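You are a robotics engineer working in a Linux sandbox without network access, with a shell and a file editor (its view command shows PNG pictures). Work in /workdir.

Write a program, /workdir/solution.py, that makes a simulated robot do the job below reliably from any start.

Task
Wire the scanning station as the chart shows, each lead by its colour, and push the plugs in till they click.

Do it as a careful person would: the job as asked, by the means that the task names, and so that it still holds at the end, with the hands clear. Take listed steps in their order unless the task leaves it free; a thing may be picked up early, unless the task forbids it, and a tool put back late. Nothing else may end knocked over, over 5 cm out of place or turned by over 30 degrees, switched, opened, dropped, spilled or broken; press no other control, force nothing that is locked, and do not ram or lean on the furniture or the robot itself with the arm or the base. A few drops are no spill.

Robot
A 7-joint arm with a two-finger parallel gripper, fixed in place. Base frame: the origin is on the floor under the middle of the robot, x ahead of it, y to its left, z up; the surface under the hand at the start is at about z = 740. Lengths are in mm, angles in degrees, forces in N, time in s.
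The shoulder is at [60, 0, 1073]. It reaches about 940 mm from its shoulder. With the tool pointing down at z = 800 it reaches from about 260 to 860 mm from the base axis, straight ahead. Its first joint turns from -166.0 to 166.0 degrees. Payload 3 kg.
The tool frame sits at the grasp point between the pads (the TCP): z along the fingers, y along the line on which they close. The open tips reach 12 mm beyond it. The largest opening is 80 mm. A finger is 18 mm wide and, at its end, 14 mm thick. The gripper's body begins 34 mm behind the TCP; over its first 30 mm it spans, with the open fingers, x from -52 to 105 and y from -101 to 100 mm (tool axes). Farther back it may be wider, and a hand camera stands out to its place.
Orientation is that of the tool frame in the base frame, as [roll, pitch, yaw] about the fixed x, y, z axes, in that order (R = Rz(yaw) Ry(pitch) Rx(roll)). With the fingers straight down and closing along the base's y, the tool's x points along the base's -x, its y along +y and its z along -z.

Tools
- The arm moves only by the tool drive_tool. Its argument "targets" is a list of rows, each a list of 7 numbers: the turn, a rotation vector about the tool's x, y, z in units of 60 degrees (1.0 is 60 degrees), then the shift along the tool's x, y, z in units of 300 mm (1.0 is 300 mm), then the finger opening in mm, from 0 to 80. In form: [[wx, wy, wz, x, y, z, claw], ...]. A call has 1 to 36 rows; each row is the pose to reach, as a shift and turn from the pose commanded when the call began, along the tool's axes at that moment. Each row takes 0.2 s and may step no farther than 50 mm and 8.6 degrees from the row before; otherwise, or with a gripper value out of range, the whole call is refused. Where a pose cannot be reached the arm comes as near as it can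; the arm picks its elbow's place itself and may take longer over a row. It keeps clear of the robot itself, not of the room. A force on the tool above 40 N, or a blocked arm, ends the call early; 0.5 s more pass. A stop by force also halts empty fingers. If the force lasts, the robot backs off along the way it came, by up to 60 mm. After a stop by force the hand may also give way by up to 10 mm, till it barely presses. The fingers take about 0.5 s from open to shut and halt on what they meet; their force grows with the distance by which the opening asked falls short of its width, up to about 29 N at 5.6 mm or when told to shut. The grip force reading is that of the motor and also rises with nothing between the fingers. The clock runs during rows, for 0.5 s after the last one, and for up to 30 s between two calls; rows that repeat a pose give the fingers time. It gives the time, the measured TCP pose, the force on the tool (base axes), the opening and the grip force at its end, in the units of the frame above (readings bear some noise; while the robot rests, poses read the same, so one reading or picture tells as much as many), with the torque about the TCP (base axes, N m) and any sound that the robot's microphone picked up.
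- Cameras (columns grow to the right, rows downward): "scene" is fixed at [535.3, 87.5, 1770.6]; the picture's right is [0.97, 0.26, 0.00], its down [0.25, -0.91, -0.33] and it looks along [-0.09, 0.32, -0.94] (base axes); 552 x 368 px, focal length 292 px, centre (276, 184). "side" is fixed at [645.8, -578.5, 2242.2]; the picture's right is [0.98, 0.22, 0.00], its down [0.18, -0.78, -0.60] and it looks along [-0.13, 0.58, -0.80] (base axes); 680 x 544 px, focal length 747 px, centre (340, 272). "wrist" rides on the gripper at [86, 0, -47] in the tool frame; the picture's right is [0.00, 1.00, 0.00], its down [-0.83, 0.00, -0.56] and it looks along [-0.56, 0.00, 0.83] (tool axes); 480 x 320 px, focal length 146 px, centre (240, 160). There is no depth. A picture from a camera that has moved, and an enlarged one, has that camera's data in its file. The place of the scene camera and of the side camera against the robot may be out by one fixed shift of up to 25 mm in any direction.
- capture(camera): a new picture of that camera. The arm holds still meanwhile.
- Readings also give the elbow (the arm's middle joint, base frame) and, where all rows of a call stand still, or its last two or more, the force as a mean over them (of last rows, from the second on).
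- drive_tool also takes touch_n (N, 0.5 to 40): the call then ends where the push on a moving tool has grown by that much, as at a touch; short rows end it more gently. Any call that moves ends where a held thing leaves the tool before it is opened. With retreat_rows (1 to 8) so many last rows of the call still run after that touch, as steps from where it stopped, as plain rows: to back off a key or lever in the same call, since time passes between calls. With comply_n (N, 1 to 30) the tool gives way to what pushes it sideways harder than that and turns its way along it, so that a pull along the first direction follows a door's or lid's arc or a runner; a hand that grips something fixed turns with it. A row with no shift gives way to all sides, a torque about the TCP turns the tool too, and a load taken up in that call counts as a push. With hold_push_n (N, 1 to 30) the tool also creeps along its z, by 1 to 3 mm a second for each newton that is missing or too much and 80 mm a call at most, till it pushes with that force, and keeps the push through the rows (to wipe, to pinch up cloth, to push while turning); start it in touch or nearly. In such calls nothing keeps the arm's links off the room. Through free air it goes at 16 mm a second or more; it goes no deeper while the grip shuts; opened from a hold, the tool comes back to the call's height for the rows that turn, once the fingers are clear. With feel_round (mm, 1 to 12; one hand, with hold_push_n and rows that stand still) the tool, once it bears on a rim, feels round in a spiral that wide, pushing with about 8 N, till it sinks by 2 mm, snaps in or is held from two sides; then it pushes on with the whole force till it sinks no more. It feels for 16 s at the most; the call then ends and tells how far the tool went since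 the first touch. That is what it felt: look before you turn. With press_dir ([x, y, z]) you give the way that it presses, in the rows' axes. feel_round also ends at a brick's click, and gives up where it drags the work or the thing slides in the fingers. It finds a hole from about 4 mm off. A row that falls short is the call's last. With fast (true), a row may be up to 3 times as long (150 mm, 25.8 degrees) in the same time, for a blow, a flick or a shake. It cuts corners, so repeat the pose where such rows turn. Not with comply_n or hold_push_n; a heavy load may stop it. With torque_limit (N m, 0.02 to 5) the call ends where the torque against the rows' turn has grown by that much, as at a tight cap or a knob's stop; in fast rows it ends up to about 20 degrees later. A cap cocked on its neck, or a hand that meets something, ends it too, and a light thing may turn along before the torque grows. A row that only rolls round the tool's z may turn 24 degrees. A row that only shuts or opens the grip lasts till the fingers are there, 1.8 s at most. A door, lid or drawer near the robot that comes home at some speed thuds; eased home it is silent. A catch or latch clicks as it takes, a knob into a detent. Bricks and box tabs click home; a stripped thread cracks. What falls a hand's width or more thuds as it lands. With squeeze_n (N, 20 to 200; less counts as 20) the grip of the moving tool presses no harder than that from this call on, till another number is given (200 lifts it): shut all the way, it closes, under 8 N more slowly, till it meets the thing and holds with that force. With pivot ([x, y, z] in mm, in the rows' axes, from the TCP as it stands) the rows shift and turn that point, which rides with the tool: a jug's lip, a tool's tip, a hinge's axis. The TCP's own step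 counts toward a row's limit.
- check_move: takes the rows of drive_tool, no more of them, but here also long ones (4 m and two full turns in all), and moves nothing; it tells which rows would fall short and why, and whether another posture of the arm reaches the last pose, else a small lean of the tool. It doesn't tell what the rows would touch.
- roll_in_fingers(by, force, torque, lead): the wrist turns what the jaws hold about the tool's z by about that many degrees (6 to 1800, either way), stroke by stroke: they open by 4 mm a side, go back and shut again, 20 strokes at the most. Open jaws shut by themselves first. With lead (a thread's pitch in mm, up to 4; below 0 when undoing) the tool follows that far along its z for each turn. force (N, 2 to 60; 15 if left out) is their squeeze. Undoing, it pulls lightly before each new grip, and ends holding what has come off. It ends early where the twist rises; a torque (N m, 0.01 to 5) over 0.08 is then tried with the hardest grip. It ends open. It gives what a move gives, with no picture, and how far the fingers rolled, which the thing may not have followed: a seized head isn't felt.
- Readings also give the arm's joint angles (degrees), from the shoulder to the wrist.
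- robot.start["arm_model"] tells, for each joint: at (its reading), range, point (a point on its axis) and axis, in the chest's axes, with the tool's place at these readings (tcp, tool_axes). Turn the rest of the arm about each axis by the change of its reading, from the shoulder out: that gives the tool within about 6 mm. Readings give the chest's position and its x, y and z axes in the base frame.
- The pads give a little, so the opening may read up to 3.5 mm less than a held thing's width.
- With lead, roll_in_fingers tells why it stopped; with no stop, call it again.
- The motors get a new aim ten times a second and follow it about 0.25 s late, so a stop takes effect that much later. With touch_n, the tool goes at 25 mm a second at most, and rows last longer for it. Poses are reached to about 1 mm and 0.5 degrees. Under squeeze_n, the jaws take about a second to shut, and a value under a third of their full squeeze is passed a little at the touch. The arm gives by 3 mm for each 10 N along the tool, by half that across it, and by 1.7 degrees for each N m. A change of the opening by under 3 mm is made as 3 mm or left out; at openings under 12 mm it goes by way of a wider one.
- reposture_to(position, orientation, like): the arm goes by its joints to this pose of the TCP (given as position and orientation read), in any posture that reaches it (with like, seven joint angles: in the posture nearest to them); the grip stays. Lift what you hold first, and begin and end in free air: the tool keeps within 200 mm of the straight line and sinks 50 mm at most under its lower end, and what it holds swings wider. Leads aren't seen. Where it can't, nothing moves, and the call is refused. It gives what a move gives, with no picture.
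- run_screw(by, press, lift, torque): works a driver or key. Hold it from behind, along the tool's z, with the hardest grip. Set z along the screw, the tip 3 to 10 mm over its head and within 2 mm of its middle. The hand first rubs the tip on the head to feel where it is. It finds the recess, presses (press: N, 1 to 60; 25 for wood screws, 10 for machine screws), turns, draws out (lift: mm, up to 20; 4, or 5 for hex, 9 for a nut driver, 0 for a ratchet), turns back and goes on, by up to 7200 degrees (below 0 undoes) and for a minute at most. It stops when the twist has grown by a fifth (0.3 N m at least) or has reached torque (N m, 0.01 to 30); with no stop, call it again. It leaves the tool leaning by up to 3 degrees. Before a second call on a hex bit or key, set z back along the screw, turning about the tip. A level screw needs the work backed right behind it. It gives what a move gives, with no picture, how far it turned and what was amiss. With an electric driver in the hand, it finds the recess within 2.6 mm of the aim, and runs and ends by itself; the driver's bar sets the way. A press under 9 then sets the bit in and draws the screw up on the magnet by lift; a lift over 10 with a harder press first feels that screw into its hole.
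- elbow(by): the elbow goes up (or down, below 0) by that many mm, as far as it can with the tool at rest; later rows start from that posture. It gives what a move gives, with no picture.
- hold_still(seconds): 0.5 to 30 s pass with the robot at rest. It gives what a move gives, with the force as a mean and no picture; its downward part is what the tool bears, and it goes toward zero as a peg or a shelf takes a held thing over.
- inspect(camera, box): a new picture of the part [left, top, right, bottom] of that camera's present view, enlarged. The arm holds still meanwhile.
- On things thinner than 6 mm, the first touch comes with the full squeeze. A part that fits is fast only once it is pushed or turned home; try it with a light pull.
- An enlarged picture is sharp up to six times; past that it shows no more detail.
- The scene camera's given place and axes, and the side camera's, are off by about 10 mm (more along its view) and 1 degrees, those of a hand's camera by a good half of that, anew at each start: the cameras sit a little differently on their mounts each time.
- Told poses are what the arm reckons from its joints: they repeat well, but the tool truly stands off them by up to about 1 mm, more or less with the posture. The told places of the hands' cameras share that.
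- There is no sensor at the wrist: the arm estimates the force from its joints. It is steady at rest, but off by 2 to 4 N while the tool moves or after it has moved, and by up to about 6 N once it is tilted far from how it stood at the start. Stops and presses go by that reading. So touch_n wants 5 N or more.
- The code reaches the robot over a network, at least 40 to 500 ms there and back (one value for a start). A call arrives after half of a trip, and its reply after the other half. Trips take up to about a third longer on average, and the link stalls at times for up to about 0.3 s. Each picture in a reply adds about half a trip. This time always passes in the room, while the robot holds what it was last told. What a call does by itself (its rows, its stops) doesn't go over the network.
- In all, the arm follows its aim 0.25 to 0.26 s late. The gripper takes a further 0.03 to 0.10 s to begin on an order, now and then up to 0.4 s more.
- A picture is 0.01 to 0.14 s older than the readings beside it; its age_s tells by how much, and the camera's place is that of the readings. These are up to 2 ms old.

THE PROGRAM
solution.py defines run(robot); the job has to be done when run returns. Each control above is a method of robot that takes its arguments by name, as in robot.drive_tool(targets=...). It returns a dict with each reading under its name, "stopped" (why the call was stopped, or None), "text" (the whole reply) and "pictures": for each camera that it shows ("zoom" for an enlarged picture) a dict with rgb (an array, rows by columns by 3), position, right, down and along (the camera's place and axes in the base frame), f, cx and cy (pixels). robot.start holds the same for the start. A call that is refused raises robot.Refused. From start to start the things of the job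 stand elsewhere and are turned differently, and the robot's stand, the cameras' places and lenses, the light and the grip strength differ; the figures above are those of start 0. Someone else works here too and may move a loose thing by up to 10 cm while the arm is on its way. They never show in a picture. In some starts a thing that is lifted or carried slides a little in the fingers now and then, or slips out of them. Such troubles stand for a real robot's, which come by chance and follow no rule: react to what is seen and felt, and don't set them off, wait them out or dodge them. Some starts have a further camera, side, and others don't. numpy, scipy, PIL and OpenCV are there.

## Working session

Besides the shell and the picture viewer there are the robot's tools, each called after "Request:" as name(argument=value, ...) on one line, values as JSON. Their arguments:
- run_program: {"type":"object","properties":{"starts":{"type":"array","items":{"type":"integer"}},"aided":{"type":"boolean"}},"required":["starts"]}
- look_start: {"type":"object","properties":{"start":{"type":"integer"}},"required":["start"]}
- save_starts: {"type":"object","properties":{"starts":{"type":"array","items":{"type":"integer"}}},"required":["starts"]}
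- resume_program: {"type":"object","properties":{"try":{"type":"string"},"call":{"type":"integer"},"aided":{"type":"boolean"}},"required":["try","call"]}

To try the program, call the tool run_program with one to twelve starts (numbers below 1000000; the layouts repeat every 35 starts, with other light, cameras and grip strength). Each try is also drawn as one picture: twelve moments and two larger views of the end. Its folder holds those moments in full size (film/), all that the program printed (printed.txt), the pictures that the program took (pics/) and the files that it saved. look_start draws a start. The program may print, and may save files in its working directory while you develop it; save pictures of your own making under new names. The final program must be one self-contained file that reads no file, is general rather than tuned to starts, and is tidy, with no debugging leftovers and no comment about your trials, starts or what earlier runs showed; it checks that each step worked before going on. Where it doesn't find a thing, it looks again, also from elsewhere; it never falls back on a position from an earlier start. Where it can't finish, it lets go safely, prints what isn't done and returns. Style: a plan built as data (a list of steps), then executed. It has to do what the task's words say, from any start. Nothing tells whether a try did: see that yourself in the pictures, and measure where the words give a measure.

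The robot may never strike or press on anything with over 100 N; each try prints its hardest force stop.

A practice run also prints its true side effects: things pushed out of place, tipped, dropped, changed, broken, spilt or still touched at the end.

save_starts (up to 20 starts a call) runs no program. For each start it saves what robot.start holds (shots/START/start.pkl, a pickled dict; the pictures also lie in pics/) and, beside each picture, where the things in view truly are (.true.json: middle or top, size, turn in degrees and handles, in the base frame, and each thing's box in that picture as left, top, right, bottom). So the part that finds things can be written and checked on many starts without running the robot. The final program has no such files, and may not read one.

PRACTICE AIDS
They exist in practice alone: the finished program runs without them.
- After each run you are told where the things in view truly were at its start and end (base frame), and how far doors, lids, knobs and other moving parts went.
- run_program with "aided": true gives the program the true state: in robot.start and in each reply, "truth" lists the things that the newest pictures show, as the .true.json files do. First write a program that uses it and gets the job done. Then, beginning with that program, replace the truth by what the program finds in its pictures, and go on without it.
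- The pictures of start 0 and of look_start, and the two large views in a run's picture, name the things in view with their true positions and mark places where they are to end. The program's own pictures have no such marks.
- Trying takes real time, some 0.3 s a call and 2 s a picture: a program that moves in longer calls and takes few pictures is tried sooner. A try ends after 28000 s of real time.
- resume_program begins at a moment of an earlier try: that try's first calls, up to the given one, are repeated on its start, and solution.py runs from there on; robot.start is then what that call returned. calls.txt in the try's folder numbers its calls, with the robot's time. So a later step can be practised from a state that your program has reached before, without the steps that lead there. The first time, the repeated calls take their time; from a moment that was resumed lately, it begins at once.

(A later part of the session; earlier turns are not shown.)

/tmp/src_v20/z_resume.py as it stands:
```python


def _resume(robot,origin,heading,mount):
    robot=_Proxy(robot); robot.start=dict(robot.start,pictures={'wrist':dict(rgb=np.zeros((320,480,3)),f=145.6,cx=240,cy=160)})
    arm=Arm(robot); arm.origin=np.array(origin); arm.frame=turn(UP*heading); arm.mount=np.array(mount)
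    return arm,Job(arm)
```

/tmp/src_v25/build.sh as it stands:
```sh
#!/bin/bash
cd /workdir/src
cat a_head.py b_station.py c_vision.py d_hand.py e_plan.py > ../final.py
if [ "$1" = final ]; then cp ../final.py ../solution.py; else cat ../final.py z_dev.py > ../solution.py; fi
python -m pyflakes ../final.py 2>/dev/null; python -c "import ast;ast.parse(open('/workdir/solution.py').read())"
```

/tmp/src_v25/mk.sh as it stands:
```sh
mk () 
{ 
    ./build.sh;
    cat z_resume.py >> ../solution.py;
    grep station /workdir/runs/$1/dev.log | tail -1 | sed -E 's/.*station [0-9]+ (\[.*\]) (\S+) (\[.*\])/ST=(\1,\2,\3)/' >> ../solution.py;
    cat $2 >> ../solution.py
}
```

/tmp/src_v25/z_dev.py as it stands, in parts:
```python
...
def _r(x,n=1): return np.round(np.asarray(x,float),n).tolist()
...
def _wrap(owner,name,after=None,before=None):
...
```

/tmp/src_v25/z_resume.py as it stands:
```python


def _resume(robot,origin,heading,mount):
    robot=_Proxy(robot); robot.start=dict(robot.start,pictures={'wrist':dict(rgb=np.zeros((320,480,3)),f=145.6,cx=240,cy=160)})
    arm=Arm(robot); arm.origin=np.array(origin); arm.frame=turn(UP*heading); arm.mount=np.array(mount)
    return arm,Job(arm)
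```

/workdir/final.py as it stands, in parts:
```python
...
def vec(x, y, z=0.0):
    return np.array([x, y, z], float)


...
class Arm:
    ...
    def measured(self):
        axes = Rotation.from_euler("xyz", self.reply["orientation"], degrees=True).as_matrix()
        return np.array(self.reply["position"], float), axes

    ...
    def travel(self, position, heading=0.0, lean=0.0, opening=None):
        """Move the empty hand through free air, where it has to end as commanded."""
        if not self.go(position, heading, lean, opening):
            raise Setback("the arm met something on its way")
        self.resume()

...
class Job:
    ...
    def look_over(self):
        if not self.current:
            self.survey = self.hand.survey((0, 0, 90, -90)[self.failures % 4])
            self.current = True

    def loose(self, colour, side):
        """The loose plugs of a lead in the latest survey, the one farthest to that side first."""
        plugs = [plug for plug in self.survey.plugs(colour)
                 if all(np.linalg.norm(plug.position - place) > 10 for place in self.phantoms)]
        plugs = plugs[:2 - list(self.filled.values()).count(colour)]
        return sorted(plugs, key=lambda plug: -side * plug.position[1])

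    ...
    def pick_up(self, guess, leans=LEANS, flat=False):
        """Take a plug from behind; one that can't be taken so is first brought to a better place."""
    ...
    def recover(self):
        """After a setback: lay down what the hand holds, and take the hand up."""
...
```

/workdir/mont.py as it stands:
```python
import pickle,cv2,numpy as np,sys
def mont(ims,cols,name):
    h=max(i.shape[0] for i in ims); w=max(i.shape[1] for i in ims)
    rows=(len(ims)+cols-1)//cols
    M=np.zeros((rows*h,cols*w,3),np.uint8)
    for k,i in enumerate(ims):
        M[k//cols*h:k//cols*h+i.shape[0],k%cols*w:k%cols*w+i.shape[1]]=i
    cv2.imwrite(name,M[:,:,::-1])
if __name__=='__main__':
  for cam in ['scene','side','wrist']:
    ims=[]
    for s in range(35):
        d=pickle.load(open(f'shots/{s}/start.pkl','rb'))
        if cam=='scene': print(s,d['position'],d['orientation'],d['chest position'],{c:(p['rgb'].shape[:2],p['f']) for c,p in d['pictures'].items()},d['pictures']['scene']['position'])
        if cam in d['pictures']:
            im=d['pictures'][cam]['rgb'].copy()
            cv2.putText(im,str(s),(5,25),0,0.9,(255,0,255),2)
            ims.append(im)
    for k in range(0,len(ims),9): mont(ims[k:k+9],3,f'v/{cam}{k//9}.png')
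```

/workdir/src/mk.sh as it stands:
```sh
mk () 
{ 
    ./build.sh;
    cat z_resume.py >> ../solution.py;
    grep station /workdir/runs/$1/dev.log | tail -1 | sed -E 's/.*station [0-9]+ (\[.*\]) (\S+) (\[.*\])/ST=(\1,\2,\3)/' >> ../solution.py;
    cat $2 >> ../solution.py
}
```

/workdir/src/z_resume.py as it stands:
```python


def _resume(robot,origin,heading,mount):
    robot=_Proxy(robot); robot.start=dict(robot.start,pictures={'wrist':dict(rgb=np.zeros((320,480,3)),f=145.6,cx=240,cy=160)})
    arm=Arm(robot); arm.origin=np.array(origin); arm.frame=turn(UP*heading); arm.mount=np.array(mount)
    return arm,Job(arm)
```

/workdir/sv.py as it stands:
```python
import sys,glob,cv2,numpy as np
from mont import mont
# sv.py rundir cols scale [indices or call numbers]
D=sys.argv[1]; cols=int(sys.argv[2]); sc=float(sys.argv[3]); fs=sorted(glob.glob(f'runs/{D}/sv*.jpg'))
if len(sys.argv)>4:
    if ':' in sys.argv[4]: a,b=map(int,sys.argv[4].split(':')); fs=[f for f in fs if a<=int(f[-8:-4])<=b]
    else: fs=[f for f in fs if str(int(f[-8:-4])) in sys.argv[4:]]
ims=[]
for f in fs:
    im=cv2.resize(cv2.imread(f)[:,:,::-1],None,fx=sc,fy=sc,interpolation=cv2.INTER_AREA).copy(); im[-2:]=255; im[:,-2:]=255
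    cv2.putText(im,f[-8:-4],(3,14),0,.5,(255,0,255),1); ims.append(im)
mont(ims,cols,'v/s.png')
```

View /workdir/v/s.png

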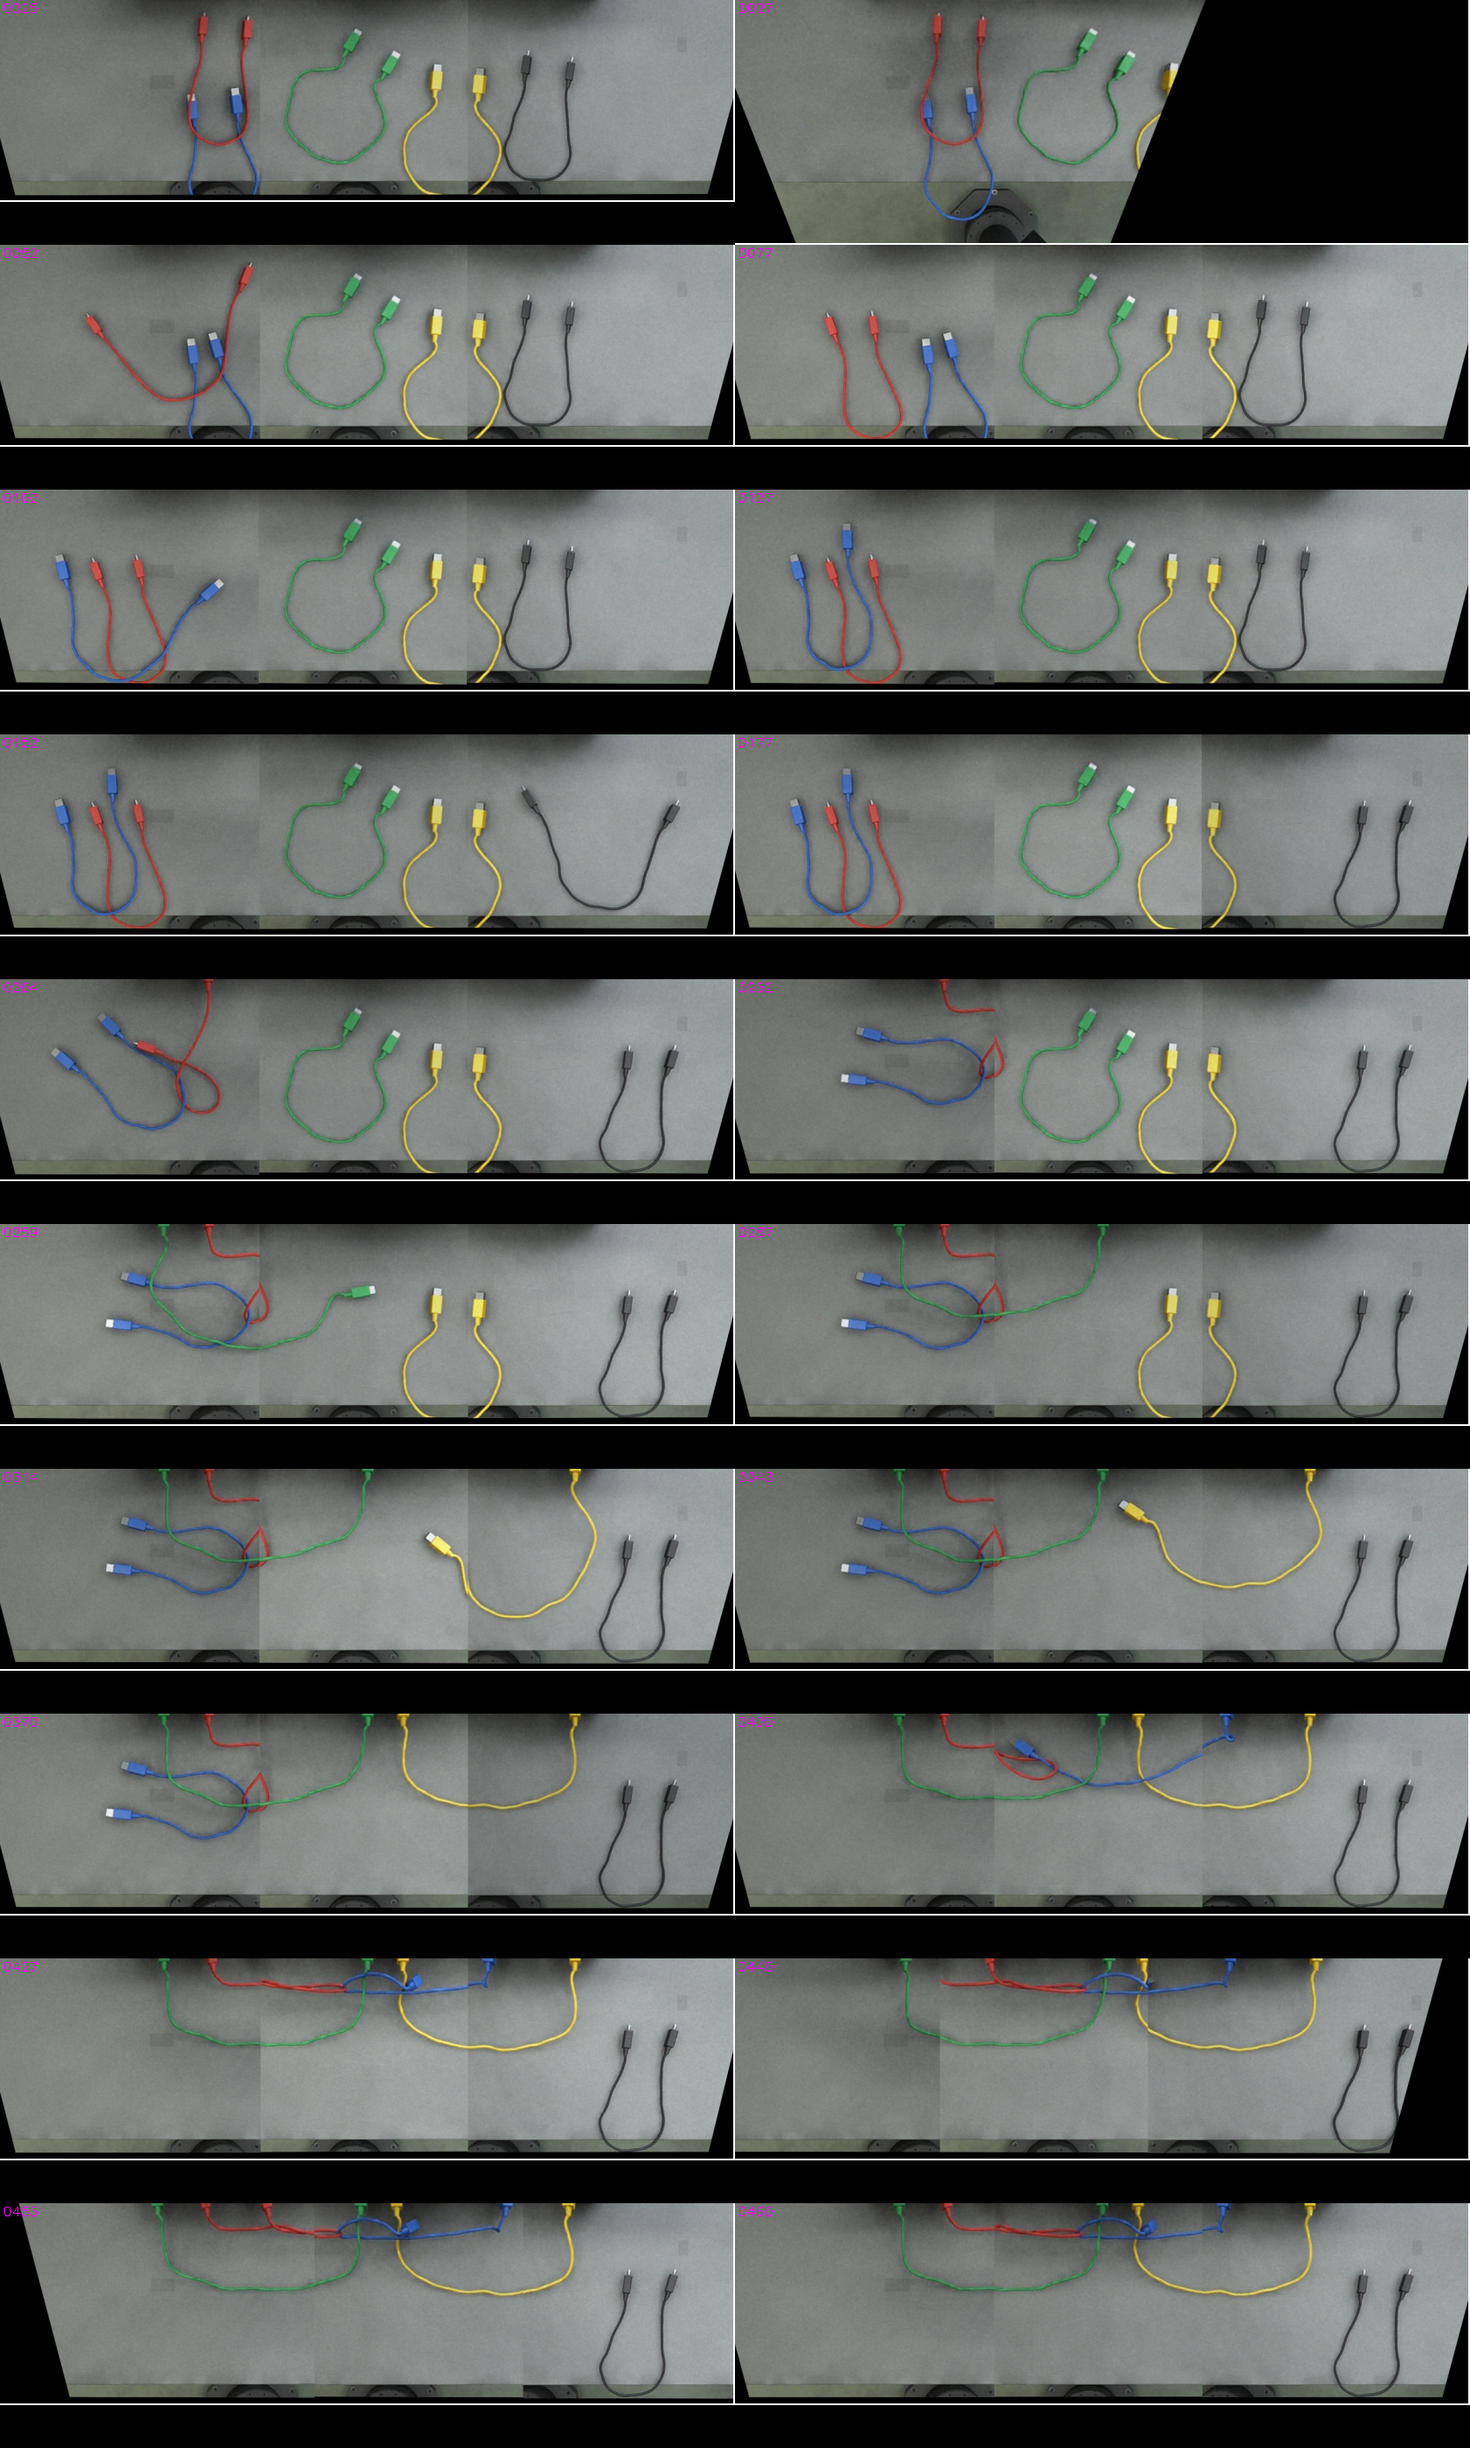

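```bash
cd /workdir; python - <<'E'
import glob,json,re,numpy as np,pickle
rows=[]
st={}
for f in sorted(glob.glob('runs/0*/dev.log')):
    s=int(re.search(r'start(\d+)',f)[1])%35
    m=re.findall(r'station \d+ (\[.*?\]) (\S+)',open(f).read())
    if m: st[s]=(np.array(eval(m[-1][0])),float(m[-1][1]))
print(len(st),[l for l in range(35) if l not in st])
D={}
for l in sorted(st):
    o,h=st[l]; c,s=np.cos(np.radians(h)),np.sin(np.radians(h)); R=np.array([[c,-s],[s,c]])
    T=json.load(open(f'shots/{l}/pics/000_scene.true.json'))
    T=T if isinstance(T,list) else T.get('things',T)
    out=f'{l:2d} '
    for col in ('blue','red','green','yellow','black'):
        P=[R.T@(np.array(t['centre'][:2])-o[:2]) for t in T if t['name']==col+' plug']
        hd=[(t['yaw']+90-h+180)%360-180 for t in T if t['name']==col+' plug']
        if len(P)==2:
            m=np.mean(P,0); D.setdefault(col,[]).append([*m,np.mean(hd)]); out+=f'| {m[0]:5.0f}{m[1]:5.0f}{np.mean(hd):4.0f} '
        else: out+='|                '
    print(out)
for c,v in D.items(): v=np.array(v); print(c,len(v),v.min(0).round(),v.mean(0).round(),v.max(0).round())
E
for d in runs/025* runs/028*; do echo -n "$d: "; grep "== [a-z]* -\?1 " $d/dev.log | cut -d']' -f2 | awk '{printf "%s %s %.0f; ",$2,$3,$4}'; echo; done
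```

```text
35 []
 0 |  -153  310 -20 |  -134  189  -9 |   -93   72   1 |   -92  -94   4 |  -102 -359  17 
 1 |   -84  346 -18 |  -113  201  20 |   -69   -3  17 |   -81 -172  -8 |  -101 -337 -29 
 2 |   -52  390 -25 |  -187   98   2 |  -107   54 -29 |   -76  -69 -31 |   -56 -250  -8 
 3 |  -200  247  -4 |   -92  143  31 |   -47  -62   1 |   -66 -231   0 |  -169 -323 -32 
 4 |   -65  347  17 |   -49   97  -7 |  -112  -41  16 |  -127 -164  -5 |   -84 -342  -6 
 5 |  -107  354  30 |  -122  172  11 |  -101  -24  -4 |   -93 -171 -37 |  -109 -369 -25 
 6 |   -62  350 -24 |  -120  209  28 |   -95   -1  -5 |   -61 -233  19 |  -151 -347 -25 
 7 |   -88  377 -29 |   -87  153  14 |  -116   18 -26 |   -46 -113   4 |   -73 -309  -5 
 8 |  -180  250   8 |   -54  232  -5 |   -96   -5 -31 |  -141 -149  -6 |  -119 -296  -8 
 9 |   -90  374   2 |  -154  226 -40 |  -128   91  11 |  -143 -144  16 |  -144 -336 -25 
10 |  -178  312 -19 |   -76  196  26 |   -76  -49   5 |  -116 -194  11 |  -163 -318 -13 
11 |   -83  354 -21 |  -100  172 -38 |   -62  -23   5 |  -146 -142  37 |   -86 -382   3 
12 |  -182  321 -17 |   -72  140   9 |  -118   11  -8 |  -147 -132   5 |   -54 -224 -11 
13 |  -109  369   1 |   -92  237  -7 |  -111   63  12 |   -47 -163   7 |   -79 -311  -5 
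14 |   -87  379 -14 |  -129  149  36 |   -51  -48   5 |   -86 -193  27 |  -134 -333  39 
15 |   -94  371   9 |  -114  176 -26 |   -81  -56  22 |   -62 -196 -17 |  -153 -346  -8 
16 |  -132  319  13 |  -122  188   5 |   -85  -57 -37 |  -133 -173  -1 |  -132 -357  -9 
17 |   -96  314  20 |  -183  103  10 |   -53  -46  12 |  -143 -122 -19 |   -69 -334  -8 
18 |   -71  379 -33 |  -119  173 -12 |   -83    1  -6 |   -94 -182  20 |   -52 -333  -4 
19 |   -75  374  -6 |   -53  119  -2 |   -87  -46  15 |  -104 -173  -1 |   -92 -300  -6 
20 |   -82  380   2 |   -92  202 -20 |  -130    7 -10 |  -114 -185 -29 |   -60 -383 -20 
21 |  -183  308  28 |  -115  154  17 |  -111   26 -33 |   -94 -131  23 |  -114 -296 -23 
22 |  -106  307 -14 |   -95  179  -8 |   -94   38  21 |  -111  -86 -24 |   -44 -242  -1 
23 |   -55  381  -4 |   -85  209  12 |   -42  -18  -1 |   -90 -199  23 |  -171 -309  14 
24 |   -63  331   5 |   -95  157 -12 |  -100   16   9 |   -81 -191 -24 |   -83 -384  12 
25 |   -97  317  23 |   -89  177  31 |  -122  -36  10 |  -111 -167  13 |   -90 -309 -27 
26 |   -49  383 -28 |  -171  161  -3 |   -95  -32 -15 |  -132 -173 -12 |  -151 -334  15 
27 |  -106  320  10 |   -63  133 -15 |   -85  -45 -33 |  -131 -164  -9 |   -87 -316   3 
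28 |   -73  237   2 |   -56  200  -0 |   -70   41 -29 |   -56 -227 -11 |   -70 -380 -29 
29 |   -60  343  13 |   -66  172  -1 |   -75    5  -0 |   -95 -124  -4 |   -34 -397  35 
30 |   -72  327  19 |  -101  172 -20 |   -71   22 -17 |  -100 -134   9 |   -65 -322 -22 
31 |  -142  311  30 |  -121  177   9 |   -80   17  -2 |   -66 -131  26 |  -131 -349 -23 
32 |  -107  315 -32 |  -190  116   7 |  -124   -5  -7 |  -109 -145  28 |   -46 -288   2 
33 |   -95  302  -7 |  -168  170 -21 |  -105   32  10 |   -63 -155 -12 |  -119 -305   1 
34 |  -155  305  -7 |   -62  149 -14 |  -103   31   9 |   -95 -167 -30 |   -63 -364 -21 
blue 35 [-200.  237.  -33.] [-104.  334.   -3.] [-49. 390.  30.]
red 35 [-190.   97.  -40.] [-107.  169.    0.] [-49. 237.  36.]
green 35 [-130.  -62.  -37.] [-91.  -2.  -3.] [-42.  91.  22.]
yellow 35 [-147. -233.  -37.] [ -99. -160.   -0.] [-46. -69.  37.]
black 35 [-171. -397.  -32.] [ -99. -328.   -7.] [ -34. -224.   39.]
runs/025_start106: blue 1 395; black -1 395; green 1 29; 
runs/025_start109: blue 1 395; black -1 395; green 1 -11; 
runs/025_start114: blue 1 395; black -1 395; yellow 1 -42; yellow -1 12; 
runs/025_start117: blue 1 395; black -1 395; red 1 180; 
runs/025_start120: blue 1 395; black -1 395; yellow -1 302; 
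runs/025_start124: blue 1 395; black -1 395; green 1 -18; 
runs/025_start125: blue 1 395; black -1 395; green 1 65; 
runs/025_start126: blue 1 395; black -1 395; yellow 1 -17; yellow -1 -61; yellow -1 97; 
runs/025_start127: blue 1 395; black -1 395; green 1 65; 
runs/025_start130: blue 1 395; black -1 395; black -1 332; green 1 -2; 
runs/025_start135: blue 1 395; blue 1 356; black -1 395; black -1 351; 
runs/025_start137: blue 1 395; black -1 395; 
runs/028_start140: blue 1 395; black -1 395; 
runs/028_start142: blue 1 395; black -1 395; yellow -1 122; 
runs/028_start143: blue 1 395; black -1 395; 
runs/028_start145: blue 1 395; black -1 395; yellow -1 238; 
runs/028_start146: blue 1 395; black -1 395; 
runs/028_start147: blue 1 395; black -1 395; green -1 25; 
runs/028_start148: blue 1 395; red 1 343; black -1 395; 
runs/028_start150: blue 1 395; black -1 395; yellow 1 -92; yellow 1 134; 
runs/028_start151: blue 1 395; black -1 395; 
runs/028_start153: blue 1 395; black -1 395; 
runs/028_start154: blue 1 395; black -1 395; 
runs/028_start156: blue 1 395; black -1 395; 
```

```bash
cd /workdir; sed -n '/== black -1/,/== green printer/p' runs/028_start154/dev.log | cut -c1-150 | grep -v "closed\|took\|review\|feel\|press"; python sv.py 028_start154 2 0.6 70:240;  grep -l "kept the fingers\|did not close" runs/0[12]*/dev.log | tr '\n' ' '
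```

```text
[75|118] == black -1 395
[81|126] seen q=0.96 black [-107.4, -360.6, 1.6] hd=39 pitch=-0.7 roll=-0.1 side=0  TRUE [-109.8, -360.2, 5.8] hd=39 tilt=90
[81|126] grip skew=0 lean=0 open=27 slide=0 z=14.5
[85|132] SETBACK something kept the fingers from the black plug gap 27.2
[99|152] seen q=0.92 black [-108.5, -360.7, 6.2] hd=39 pitch=-0.8 roll=-4.1 side=0  TRUE [-109.8, -360.2, 5.8] hd=39 tilt=90
[99|152] grip skew=0 lean=0 open=23 slide=0 z=14.5
[106|164] move black -> [-161.0, -470.0]
[124|195] seen q=0.94 black [-154.2, -304.7, 6.0] hd=39 pitch=0.2 roll=-0.0 side=0  TRUE [-155.7, -304.3, 5.8] hd=39 tilt=90
[124|195] grip skew=0 lean=0 open=27 slide=0 z=16.8
[131|207] move black -> [-141.0, -415.0]
[143|229] == red printer POWER 1 None
[149|239] seen q=0.98 red [-148.3, 178.6, 6.5] hd=36 pitch=-0.6 roll=-1.0 side=0  TRUE [-149.6, 179.3, 5.8] hd=36 tilt=90
[149|239] grip skew=0 lean=0 open=27 slide=0 z=14.5
[163|269] == red supply ONE 1 None
[176|284] seen q=0.91 red [-96.9, 122.2, 7.6] hd=-32 pitch=-0.3 roll=0.1 side=0  TRUE [-97.3, 123.0, 5.8] hd=-32 tilt=90
[176|284] grip skew=0 lean=0 open=27 slide=0 z=14.5
[182|292] SETBACK something kept the fingers from the red plug gap 27.2
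[196|313] seen q=0.95 red [-96.5, 122.1, 6.6] hd=-32 pitch=0.3 roll=0.8 side=0  TRUE [-97.3, 123.0, 5.8] hd=-32 tilt=90
[196|313] grip skew=0 lean=0 open=23 slide=0 z=14.5
[210|347] == green printer DATA 1 None
runs/013_start0/dev.log runs/014_start28/dev.log runs/020_start100/dev.log runs/020_start71/dev.log runs/020_start75/dev.log runs/020_start82/dev.log runs/020_start92/dev.log runs/025_start117/dev.log runs/028_start154/dev.log 
```

View /workdir/v/s.png

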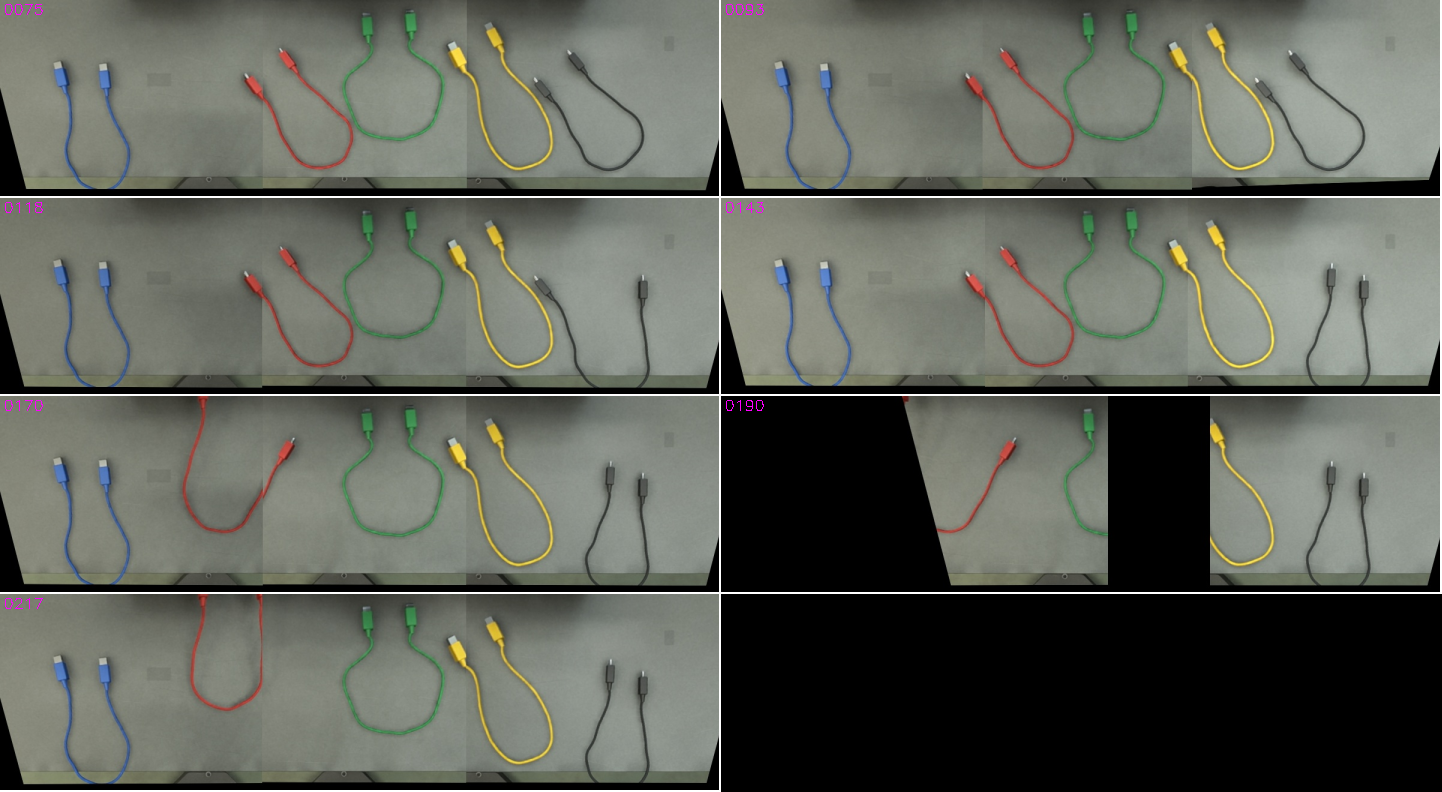

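```bash
cd /workdir/src; sed -n '74,92p;174,192p' ../runs/028_start154/calls.txt | tr '\n' ';'; cat > x7.py <<'E'

def run(robot):
    arm,job=_resume(robot,*ST)
    def tr(r,s,*a,**k):
        R=arm.reply
        print('aim',_r(arm.target,0),_r(arm.angles,0),'is',_r(arm.position,1),_r(R['joint angles'],0),R['text'][:140].replace('\n',' ') if np.linalg.norm(arm.target-arm.position)>1.5 else '')
    tr(0,0)
    _wrap(Arm,'go',after=tr)
    job.filled={'printer POWER':'red'}; job.settled={'blue','black','red'}
    try:
        job.look_over(); job.pick_up(job.loose('red',1)[0])
    except Setback as e: print(e)
    job.recover(); job.look_over()
E
. mk.sh; mk 028_start154 x7.py
```

```text
74 117.6 s drive_tool;75 117.8 s inspect;76 122.7 s drive_tool;77 122.8 s inspect;78 124.0 s drive_tool;79 124.2 s inspect;80 125.5 s drive_tool;81 125.7 s inspect;82 127.5 s drive_tool;83 128.4 s drive_tool;84 130.0 s drive_tool;85 132.5 s drive_tool;86 133.7 s drive_tool;87 135.2 s drive_tool;88 136.7 s drive_tool;89 136.9 s inspect;90 139.7 s drive_tool;91 139.8 s inspect;92 142.2 s drive_tool;174 283.1 s inspect;175 284.1 s drive_tool;176 284.3 s inspect;177 286.1 s drive_tool;178 287.0 s drive_tool;179 287.9 s drive_tool;180 288.8 s drive_tool;181 289.7 s drive_tool;182 292.0 s drive_tool;183 293.1 s drive_tool;184 294.9 s drive_tool;185 297.2 s drive_tool;186 297.4 s inspect;187 299.1 s drive_tool;188 299.3 s inspect;189 304.1 s drive_tool;190 304.3 s inspect;191 309.6 s drive_tool;192 309.8 s inspect;
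```

Request:
resume_program(try="028_start154", call=163, aided=true)

```text
start 154: the program ran to its end; ended at 319 s after 31 calls; force stops 0; side effects: none; picture: runs/029_start154/film.png
truly, at the start (base frame, mm): red lead middle [405.0, 378.0, 743.0]; red plug middle [386.0, 498.0, 746.0], turned -9.0 degrees; red plug middle [458.0, 487.0, 746.0], turned -9.0 degrees; black lead middle [749.0, 34.0, 743.0]; black plug middle [724.0, 152.0, 746.0], turned -6.0 degrees; black plug middle [796.0, 145.0, 746.0], turned -6.0 degrees; green lead middle [542.0, 320.0, 743.0]; green plug middle [589.0, 432.0, 746.0], turned -40.0 degrees; green plug middle [644.0, 385.0, 746.0], turned -40.0 degrees; yellow lead middle [652.0, 156.0, 743.0]; yellow plug middle [660.0, 292.0, 747.0], turned -18.0 degrees; yellow plug middle [729.0, 269.0, 747.0], turned -18.0 degrees; blue lead middle [188.0, 624.0, 743.0]; blue plug middle [270.0, 715.0, 747.0], turned -59.0 degrees; blue plug middle [307.0, 654.0, 747.0], turned -59.0 degrees
truly, at the end (base frame, mm): red lead middle [336.0, 538.0, 752.0]; red plug middle [416.0, 657.0, 782.0], turned -45.0 degrees; red plug middle [461.0, 512.0, 746.0], turned -78.0 degrees; black lead middle [737.0, -14.0, 742.0]; black plug middle [813.0, 84.0, 746.0], turned -48.0 degrees; black plug middle [838.0, 32.0, 746.0], turned -46.0 degrees; green lead middle [542.0, 320.0, 743.0]; green plug middle [589.0, 432.0, 746.0], turned -40.0 degrees; green plug middle [644.0, 385.0, 746.0], turned -40.0 degrees; yellow lead middle [652.0, 156.0, 743.0]; yellow plug middle [660.0, 292.0, 747.0], turned -18.0 degrees; yellow plug middle [729.0, 269.0, 747.0], turned -18.0 degrees; blue lead middle [127.0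, 612.0, 743.0]; blue plug middle [171.0, 734.0, 747.0], turned -31.0 degrees; blue plug middle [219.0, 680.0, 747.0], turned -38.0 degrees
32.0] clock: 283.6 position: [411.4, 539.6, 904.7] orientation: [-179.5, -12.4, -135.5] wrist_force: [2.9, 1.9, 3.3] wrist_torque: [-0.2, 0.22, -0
aim [-105.0, 52.0, 166.0] [-0.0, -12.0, -0.0] is [-104.8, 52.8, 165.6] [3.0, 44.0, 52.0, 96.0, -34.0, 71.0, 20.0] 
aim [-45.0, 122.0, 183.0] [0.0, -0.0, 0.0] is [-45.2, 121.6, 182.2] [11.0, 47.0, 51.0, 90.0, -40.0, 62.0, 27.0] 
aim [-98.0, 123.0, 110.0] [-32.0, -0.0, 0.0] is [-99.0, 123.0, 109.5] [11.0, 43.0, 44.0, 106.0, -40.0, 48.0, 62.0] 
aim [-98.0, 123.0, 59.0] [-32.0, -0.0, 0.0] is [-98.3, 123.2, 59.3] [14.0, 48.0, 40.0, 104.0, -43.0, 44.0, 64.0] 
aim [-98.0, 123.0, 32.0] [-32.0, -0.0, 0.0] is [-98.5, 122.6, 32.7] [16.0, 50.0, 37.0, 103.0, -44.0, 42.0, 64.0] 
aim [-98.0, 123.0, 14.0] [-32.0, -0.0, 0.0] is [-98.2, 123.1, 14.4] [16.0, 53.0, 37.0, 102.0, -46.0, 42.0, 66.0] 
aim [-98.0, 123.0, 14.0] [-32.0, -0.0, 0.0] is [-98.2, 123.1, 14.3] [16.0, 53.0, 37.0, 102.0, -46.0, 42.0, 66.0] 
aim [-98.0, 123.0, 70.0] [-32.0, -0.0, 0.0] is [-98.5, 122.6, 69.5] [14.0, 47.0, 40.0, 104.0, -42.0, 45.0, 63.0] 
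aim [-96.0, 140.0, 70.0] [0.0, -0.0, 0.0] is [-95.9, 139.2, 69.7] [12.0, 50.0, 45.0, 103.0, -48.0, 48.0, 36.0] 
aim [-96.0, 140.0, 27.0] [0.0, 0.0, -0.0] is [-95.8, 139.2, 26.3] [14.0, 54.0, 42.0, 101.0, -50.0, 45.0, 37.0] 
aim [-96.0, 140.0, 15.0] [0.0, 0.0, 0.0] is [-96.3, 139.0, 13.9] [15.0, 56.0, 40.0, 100.0, -51.0, 44.0, 37.0] 
aim [-96.0, 140.0, 15.0] [0.0, 0.0, 0.0] is [-96.3, 139.1, 13.8] [15.0, 56.0, 40.0, 100.0, -51.0, 44.0, 37.0] 
aim [-96.0, 139.0, 44.0] [-0.0, 0.0, 0.0] is [-96.7, 139.0, 44.4] [13.0, 53.0, 44.0, 102.0, -50.0, 46.0, 37.0] 
aim [-96.0, 139.0, 125.0] [-0.0, 0.0, 0.0] is [-96.1, 139.2, 125.8] [8.0, 45.0, 50.0, 104.0, -43.0, 52.0, 33.0] 
aim [-110.0, 340.0, 290.0] [0.0, -15.0, 0.0] is [-110.4, 338.5, 290.3] [35.0, 48.0, 54.0, 68.0, -29.0, 92.0, 39.0] clock: 311.7 position: [301.1, 639.2, 1030.5] orientation: [-179.9, -14.8, -134.7] wrist_force: [2.6, 1.4, 2.9] wrist_torque: [-0.23, 0.26, 
aim [-110.0, 0.0, 290.0] [0.0, -15.0, 0.0] is [-111.2, 1.6, 289.1] [-2.0, 37.0, 56.0, 87.0, -28.0, 88.0, 12.0] clock: 315.1 position: [539.0, 400.6, 1029.3] orientation: [-180.0, -15.2, -135.0] wrist_force: [1.8, 2.7, 2.6] wrist_torque: [-0.22, 0.1, -
aim [-110.0, -340.0, 290.0] [-0.0, -15.0, 0.0] is [-111.2, -339.0, 289.4] [14.0, 60.0, 3.0, 28.0, -10.0, 104.0, -31.0] clock: 318.9 position: [780.1, 160.0, 1029.6] orientation: [179.8, -14.8, -134.9] wrist_force: [1.0, 2.6, 4.3] wrist_torque: [-0.19, -0.04,
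```

```bash
cd /workdir; cat > solution.py <<'E'
def run(robot):
    print(robot.start['text'][:900])
E
ls runs/028_start154/pics | sed -n '150,200p' | grep json | tr '\n' ' '; python - <<'E'
import json,glob
for n in (170,172,174,176,186,188,190,192,194,196):
    for f in glob.glob(f'/workdir/runs/028_start154/pics/{n:03d}_*.json'):
        if 'true' in f: continue
        d=json.load(open(f)); print(n,{k:d[k] for k in d if k in('position','along','right')})
E
```

```text
303_zoom.json 305_zoom.json 307_zoom.json 309_zoom.json 311_zoom.json 314_zoom.json 323_zoom.json 334_zoom.json 336_zoom.json 338_zoom.json 340_zoom.json 342_zoom.json 345_zoom.json 354_zoom.json 363_zoom.json 365_zoom.json 367_zoom.json 369_zoom.json 371_zoom.json 373_zoom.json 383_zoom.json 391_zoom.json 394_zoom.json 396_zoom.json 398_zoom.json 170 {'position': [252.8, 592.5, 1100.8], 'right': [-0.7061, 0.7081, 0.0049], 'along': [0.2322, 0.238, -0.9431]}
172 {'position': [277.9, 491.3, 971.2], 'right': [-0.7083, 0.7059, -0.0018], 'along': [0.264, 0.2625, -0.9281]}
174 {'position': [375.8, 392.2, 972.2], 'right': [-0.7084, 0.7058, -0.0027], 'along': [0.2643, 0.2616, -0.9282]}
196 {'position': [250.5, 592.6, 1098.0], 'right': [-0.7068, 0.7074, -0.0061], 'along': [0.2374, 0.229, -0.9441]}
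```

Request:
resume_program(try="028_start154", call=182, aided=true)

```text
start 154: the program ran to its end; ended at 292 s after 0 calls; force stops 0; side effects: none; picture: runs/030_start154/film.png
truly, at the start (base frame, mm): red lead middle [405.0, 378.0, 743.0]; red plug middle [386.0, 498.0, 746.0], turned -9.0 degrees; red plug middle [458.0, 487.0, 746.0], turned -9.0 degrees; black lead middle [749.0, 34.0, 743.0]; black plug middle [724.0, 152.0, 746.0], turned -6.0 degrees; black plug middle [796.0, 145.0, 746.0], turned -6.0 degrees; green lead middle [542.0, 320.0, 743.0]; green plug middle [589.0, 432.0, 746.0], turned -40.0 degrees; green plug middle [644.0, 385.0, 746.0], turned -40.0 degrees; yellow lead middle [652.0, 156.0, 743.0]; yellow plug middle [660.0, 292.0, 747.0], turned -18.0 degrees; yellow plug middle [729.0, 269.0, 747.0], turned -18.0 degrees; blue lead middle [188.0, 624.0, 743.0]; blue plug middle [270.0, 715.0, 747.0], turned -59.0 degrees; blue plug middle [307.0, 654.0, 747.0], turned -59.0 degrees
truly, at the end (base frame, mm): red lead middle [338.0, 530.0, 752.0]; red plug middle [416.0, 657.0, 782.0], turned -45.0 degrees; red plug middle [462.0, 496.0, 746.0], turned -77.0 degrees; black lead middle [737.0, -14.0, 742.0]; black plug middle [813.0, 84.0, 746.0], turned -48.0 degrees; black plug middle [838.0, 32.0, 746.0], turned -46.0 degrees; green lead middle [542.0, 320.0, 743.0]; green plug middle [589.0, 432.0, 746.0], turned -40.0 degrees; green plug middle [644.0, 385.0, 746.0], turned -40.0 degrees; yellow lead middle [652.0, 156.0, 743.0]; yellow plug middle [660.0, 292.0, 747.0], turned -18.0 degrees; yellow plug middle [729.0, 269.0, 747.0], turned -18.0 degrees; blue lead middle [127.0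, 612.0, 743.0]; blue plug middle [171.0, 734.0, 747.0], turned -31.0 degrees; blue plug middle [219.0, 680.0, 747.0], turned -38.0 degrees
clock: 292.0
position: [755.2, 204.7, 998.9]
orientation: [179.2, -16.1, -135.5]
wrist_force: [3.1, 1.7, 0.3]
wrist_torque: [-0.19, 0.37, -0.12]
finger_gap: 27.2
grasp_force: 0.0
joint angles: [14.9, 77.3, 78.9, 6.0, -83.9, 116.4, -25.5]
elbow: [340.0, 158.0, 1127.2]
out of reach, approached as far as the arm can: row 8 (row 8: joint 4 at its end (1 is at the shoulder); short by 4.0 mm and 0.0 degrees)
joints allow a turn about the tool's z of: [140.0, -180.0]
chest position: [-0.2, -0.0, 1072.9]
chest axes: [[1.0, 0.0, 0.0], [0.0, 1.0, 0.0], [0.0, 0.0, 1.0]]
```

```bash
cd /workdir; ls runs/028_start154/pics | grep "zoom.json\|wrist.json" | tr '\n' ' ' | sed 's/_zoom.json//g' | cut -c1-700; echo; sed -n '160,200p' runs/028_start154/calls.txt | tr '\n' ';'; echo; head -3 runs/028_start154/calls.txt; wc -l runs/028_start154/calls.txt; grep -n "^\[1[4-9]" runs/028_start154/dev.log | cut -c1-120
```

```text
000_wrist.json 003_wrist.json 006 008 010 013 015 017 020 022 024 027 029 032 034 036 055 058 060 063 065 067 086 088 091 093 096 098 107 110 112 115 117 119 137 139 141 144 146 148 165 168 170 172 174 177 187 196 198 200 203 205 207 218 220 222 224 226 229 239 248 250 252 254 256 258 269 277 279 282 284 286 288 303 305 307 309 311 314 323 334 336 338 340 342 345 354 363 365 367 369 371 373 383 391 394 396 398 400 402 415 423 425 427 429 431 434 444 453 455 457 459 461 463 477 485 487 489 491 494 496 506 515 517 519 521 523 525 527 529 531 533 

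160 261.4 s drive_tool;161 266.1 s drive_tool;162 267.4 s drive_tool;163 269.2 s drive_tool;164 270.3 s drive_tool;165 272.1 s drive_tool;166 272.4 s inspect;167 274.7 s drive_tool;168 274.9 s inspect;169 278.9 s drive_tool;170 279.1 s inspect;171 281.7 s drive_tool;172 281.8 s inspect;173 282.9 s drive_tool;174 283.1 s inspect;175 284.1 s drive_tool;176 284.3 s inspect;177 286.1 s drive_tool;178 287.0 s drive_tool;179 287.9 s drive_tool;180 288.8 s drive_tool;181 289.7 s drive_tool;182 292.0 s drive_tool;183 293.1 s drive_tool;184 294.9 s drive_tool;185 297.2 s drive_tool;186 297.4 s inspect;187 299.1 s drive_tool;188 299.3 s inspect;189 304.1 s drive_tool;190 304.3 s inspect;191 309.6 s drive_tool;192 309.8 s inspect;193 311.4 s drive_tool;194 311.6 s inspect;195 313.1 s drive_tool;196 313.2 s inspect;197 315.3 s drive_tool;198 316.3 s drive_tool;199 318.1 s drive_tool;200 320.4 s drive_tool;
1 2.7 s drive_tool
2 4.6 s drive_tool
3 4.8 s capture
483 runs/028_start154/calls.txt
3:[19|24] station 29 [618.6, 478.3, 740.3] 45.05 [-8.29, 4.78, -3.23, 0.05, -0.08, 0.07]
4:[19|24] station 29 [618.7, 478.2, 740.2] 45.05 [-8.39, 4.74, -3.12, 0.05, -0.08, 0.06]
5:[19|24] == blue 1 395
30:[143|229] == red printer POWER 1 None
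31:[149|239] seen q=0.98 red [-148.3, 178.6, 6.5] hd=36 pitch=-0.6 roll=-1.0 side=0  TRUE [-149.6, 179.3, 5.8] hd=36 til
32:[149|239] grip skew=0 lean=0 open=27 slide=0 z=14.5
33:[154|248]   closed 12.4 25.9
34:[154|248] took [-2.2, 0.0, 7.6] -0.1
35:[158|258] review q [0.73, 0.73] held [-2.9, -0.0, 7.3] -0.3 at [-59.9, 268.7, 52.9]  TRUE [-60.9, 268.4, 52.8] hd=-0 
36:[161|261]   feel: it sank and bears again, or is held from t snap [7.2, -0.0, 0.3]
37:[161|266] press True -1.3 [1.1, 0.5, -0.3] 12.2
38:[163|269] == red supply ONE 1 None
39:[176|284] seen q=0.91 red [-96.9, 122.2, 7.6] hd=-32 pitch=-0.3 roll=0.1 side=0  TRUE [-97.3, 123.0, 5.8] hd=-32 tilt
40:[176|284] grip skew=0 lean=0 open=27 slide=0 z=14.5
41:[182|292] SETBACK something kept the fingers from the red plug gap 27.2
42:[196|313] seen q=0.95 red [-96.5, 122.1, 6.6] hd=-32 pitch=0.3 roll=0.8 side=0  TRUE [-97.3, 123.0, 5.8] hd=-32 tilt=
43:[196|313] grip skew=0 lean=0 open=23 slide=0 z=14.5
```

Request:
resume_program(try="028_start154", call=176, aided=true)

```text
start 154: the program ran to its end; ended at 284 s after 0 calls; force stops 0; side effects: none; picture: runs/031_start154/film.png
truly, at the start (base frame, mm): red lead middle [405.0, 378.0, 743.0]; red plug middle [386.0, 498.0, 746.0], turned -9.0 degrees; red plug middle [458.0, 487.0, 746.0], turned -9.0 degrees; black lead middle [749.0, 34.0, 743.0]; black plug middle [724.0, 152.0, 746.0], turned -6.0 degrees; black plug middle [796.0, 145.0, 746.0], turned -6.0 degrees; green lead middle [542.0, 320.0, 743.0]; green plug middle [589.0, 432.0, 746.0], turned -40.0 degrees; green plug middle [644.0, 385.0, 746.0], turned -40.0 degrees; yellow lead middle [652.0, 156.0, 743.0]; yellow plug middle [660.0, 292.0, 747.0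], turned -18.0 degrees; yellow plug middle [729.0, 269.0, 747.0], turned -18.0 degrees; blue lead middle [188.0, 624.0, 743.0]; blue plug middle [270.0, 715.0, 747.0], turned -59.0 degrees; blue plug middle [307.0, 654.0, 747.0], turned -59.0 degrees
truly, at the end (base frame, mm): red lead middle [338.0, 530.0, 752.0]; red plug middle [416.0, 657.0, 782.0], turned -45.0 degrees; red plug middle [462.0, 496.0, 746.0], turned -77.0 degrees; black lead middle [737.0, -14.0, 742.0]; black plug middle [813.0, 84.0, 746.0], turned -48.0 degrees; black plug middle [838.0, 32.0, 746.0], turned -46.0 degrees; green lead middle [542.0, 320.0, 743.0]; green plug middle [589.0, 432.0, 746.0], turned -40.0 degrees; green plug middle [644.0, 385.0, 746.0], turned -40.0 degrees; yellow lead middle [652.0, 156.0, 743.0]; yellow plug middle [660.0, 292.0, 747.0], turned -18.0 degrees; yellow plug middle [729.0, 269.0, 747.0], turned -18.0 degrees; blue lead middle [127.0, 612.0, 743.0]; blue plug middle [171.0, 734.0, 747.0], turned -31.0 degrees; blue plug middle [219.0, 680.0, 747.0], turned -38.0 degrees
5.93 times; it has an f, cx and cy of its own
```

```bash
cd /workdir; python - <<'E'
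import json,glob,numpy as np
o=np.array([618.7,478.2,740.2]); c,s=np.cos(np.radians(45.05)),np.sin(np.radians(45.05)); R=np.array([[c,-s,0],[s,c,0],[0,0,1]])
for n in (86,88,91,93,96,98,107,110,112,115,117,119,196,198,200,203,205,207,218,220,222,224,226,229):
    d=json.load(open(f'/workdir/runs/028_start154/pics/{n:03d}_zoom.json')); print(n,(R.T@(d['position']-o)).round(),(R.T@d['along']).round(2))
E
```

```text
86 [-179.  341.  358.] [ 0.33  0.   -0.94]
88 [-179.    0.  356.] [ 0.33  0.   -0.94]
91 [-182. -338.  360.] [ 0.33 -0.01 -0.94]
93 [-180. -327.  330.] [ 0.34 -0.   -0.94]
96 [-187. -350.  305.] [ 0.34  0.   -0.94]
98 [-172. -350.  282.] [ 0.42  0.   -0.91]
107 [-172. -354.  333.] [ 0.41  0.02 -0.91]
110 [-179.    2.  358.] [ 0.33 -0.   -0.94]
112 [-178.  343.  357.] [ 0.33 -0.   -0.94]
115 [-193. -288.  229.] [ 0.38  0.   -0.92]
117 [-217. -410.  231.] [ 0.38 -0.   -0.93]
119 [-146. -348.  231.] [ 0.56 -0.01 -0.83]
196 [-179.  341.  358.] [ 0.33 -0.01 -0.94]
198 [-179.    1.  358.] [ 0.33 -0.   -0.95]
200 [-181. -337.  358.] [ 0.33 -0.01 -0.94]
203 [-177. -309.  352.] [ 0.33 -0.   -0.94]
205 [-177. -306.  350.] [ 0.33 -0.   -0.94]
207 [-174. -303.  350.] [ 0.33  0.01 -0.95]
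218 [-175.  -73.  539.] [ 0.32  0.01 -0.95]
220 [-180.    1.  359.] [ 0.33 -0.   -0.95]
222 [-182. -339.  357.] [ 0.33  0.   -0.94]
224 [-178.  193.  231.] [ 0.37 -0.01 -0.93]
226 [-180.   54.  230.] [ 0.38  0.   -0.92]
229 [-129.  125.  230.] [ 0.57  0.   -0.82]
```

```bash
cd /workdir/src; python - <<'E'
import pickle,numpy as np
C=np.array([pickle.load(open(f'../shots/{l}/start.pkl','rb'))['chest position'] for l in range(35)]); print(C.min(0),C.max(0))
for l in (0,5,14):
    s=pickle.load(open(f'../shots/{l}/start.pkl','rb')); m=s['arm_model']; print(type(m), {k:v for k,v in m.items()} if l==0 else '', s['chest axes'])
J=np.array([pickle.load(open(f'../shots/{l}/start.pkl','rb'))['joint angles'] for l in range(35)]); print(J.min(0),J.max(0))
E
cat > x8.py <<'E'

def run(robot):
    print({k:v for k,v in robot.start.items() if k not in('pictures','truth','text','arm_model')})
    arm,job=_resume(robot,*ST)
    J=list(arm.reply['joint angles'])
    place=arm.measured()[0]; place[:2]*=0.92
    r=arm.robot.reposture_to(position=place.tolist(),orientation=list(arm.reply['orientation']),like=J[:3]+[70]+J[4:])
    print(r['text'][:500]); arm.reply=r; arm.aim=arm.measured()
    arm.travel(vec(-100,100,200)); print(arm.position,arm.reply['joint angles'])
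E
. mk.sh; mk 028_start154 x8.py
```

```text
[-2.0000e-01 -3.0000e-01  1.0728e+03] [2.0000e-01 2.0000e-01 1.0731e+03]
<class 'dict'> {'at': [65.31, -7.64, 0.08, 131.29, 0.01, 56.32, 65.4], 'range': [[-164.0, 164.0], [-99.0, 99.0], [-164.0, 164.0], [6.0, 174.0], [-164.0, 164.0], [-33.0, 179.0], [-209.0, 119.0]], 'point': [[60.0, 0.0, 0.0], [60.0, 0.0, 0.0], [42.5, -38.2, 313.2], [76.5, 36.2, 324.2], [228.7, 368.3, 180.0], [228.7, 368.3, 180.0], [265.3, 448.4, 73.0]], 'axis': [[0.0, 0.0, 1.0], [-0.9086, 0.4176, 0.0], [-0.0555, -0.1208, 0.9911], [-0.9092, 0.4164, -0.0002], [0.3467, 0.7567, -0.5542], [-0.9091, 0.4165, 0.0], [0.0002, 0.0003, -1.0]], 'slides': [False, False, False, False, False, False, False], 'tcp': [265.3, 448.4, -27.0], 'tool_axes': [[-1.0, 0.0002, -0.0002], [0.0002, 1.0, 0.0003], [0.0002, 0.0003, -1.0]]} [[1.0, 0.0, 0.0], [0.0, 1.0, 0.0], [0.0, 0.0, 1.0]]
<class 'dict'>  [[1.0, 0.0, 0.0], [0.0, 1.0, 0.0], [0.0, 0.0, 1.0]]
<class 'dict'>  [[1.0, 0.0, 0.0], [0.0, 1.0, 0.0], [0.0, 0.0, 1.0]]
[ -3.  -43.4 -12.2 113.4  -9.1  56.3  -4.3] [ 81.5  -2.9  42.6 157.   12.1  74.2  89.9]
```

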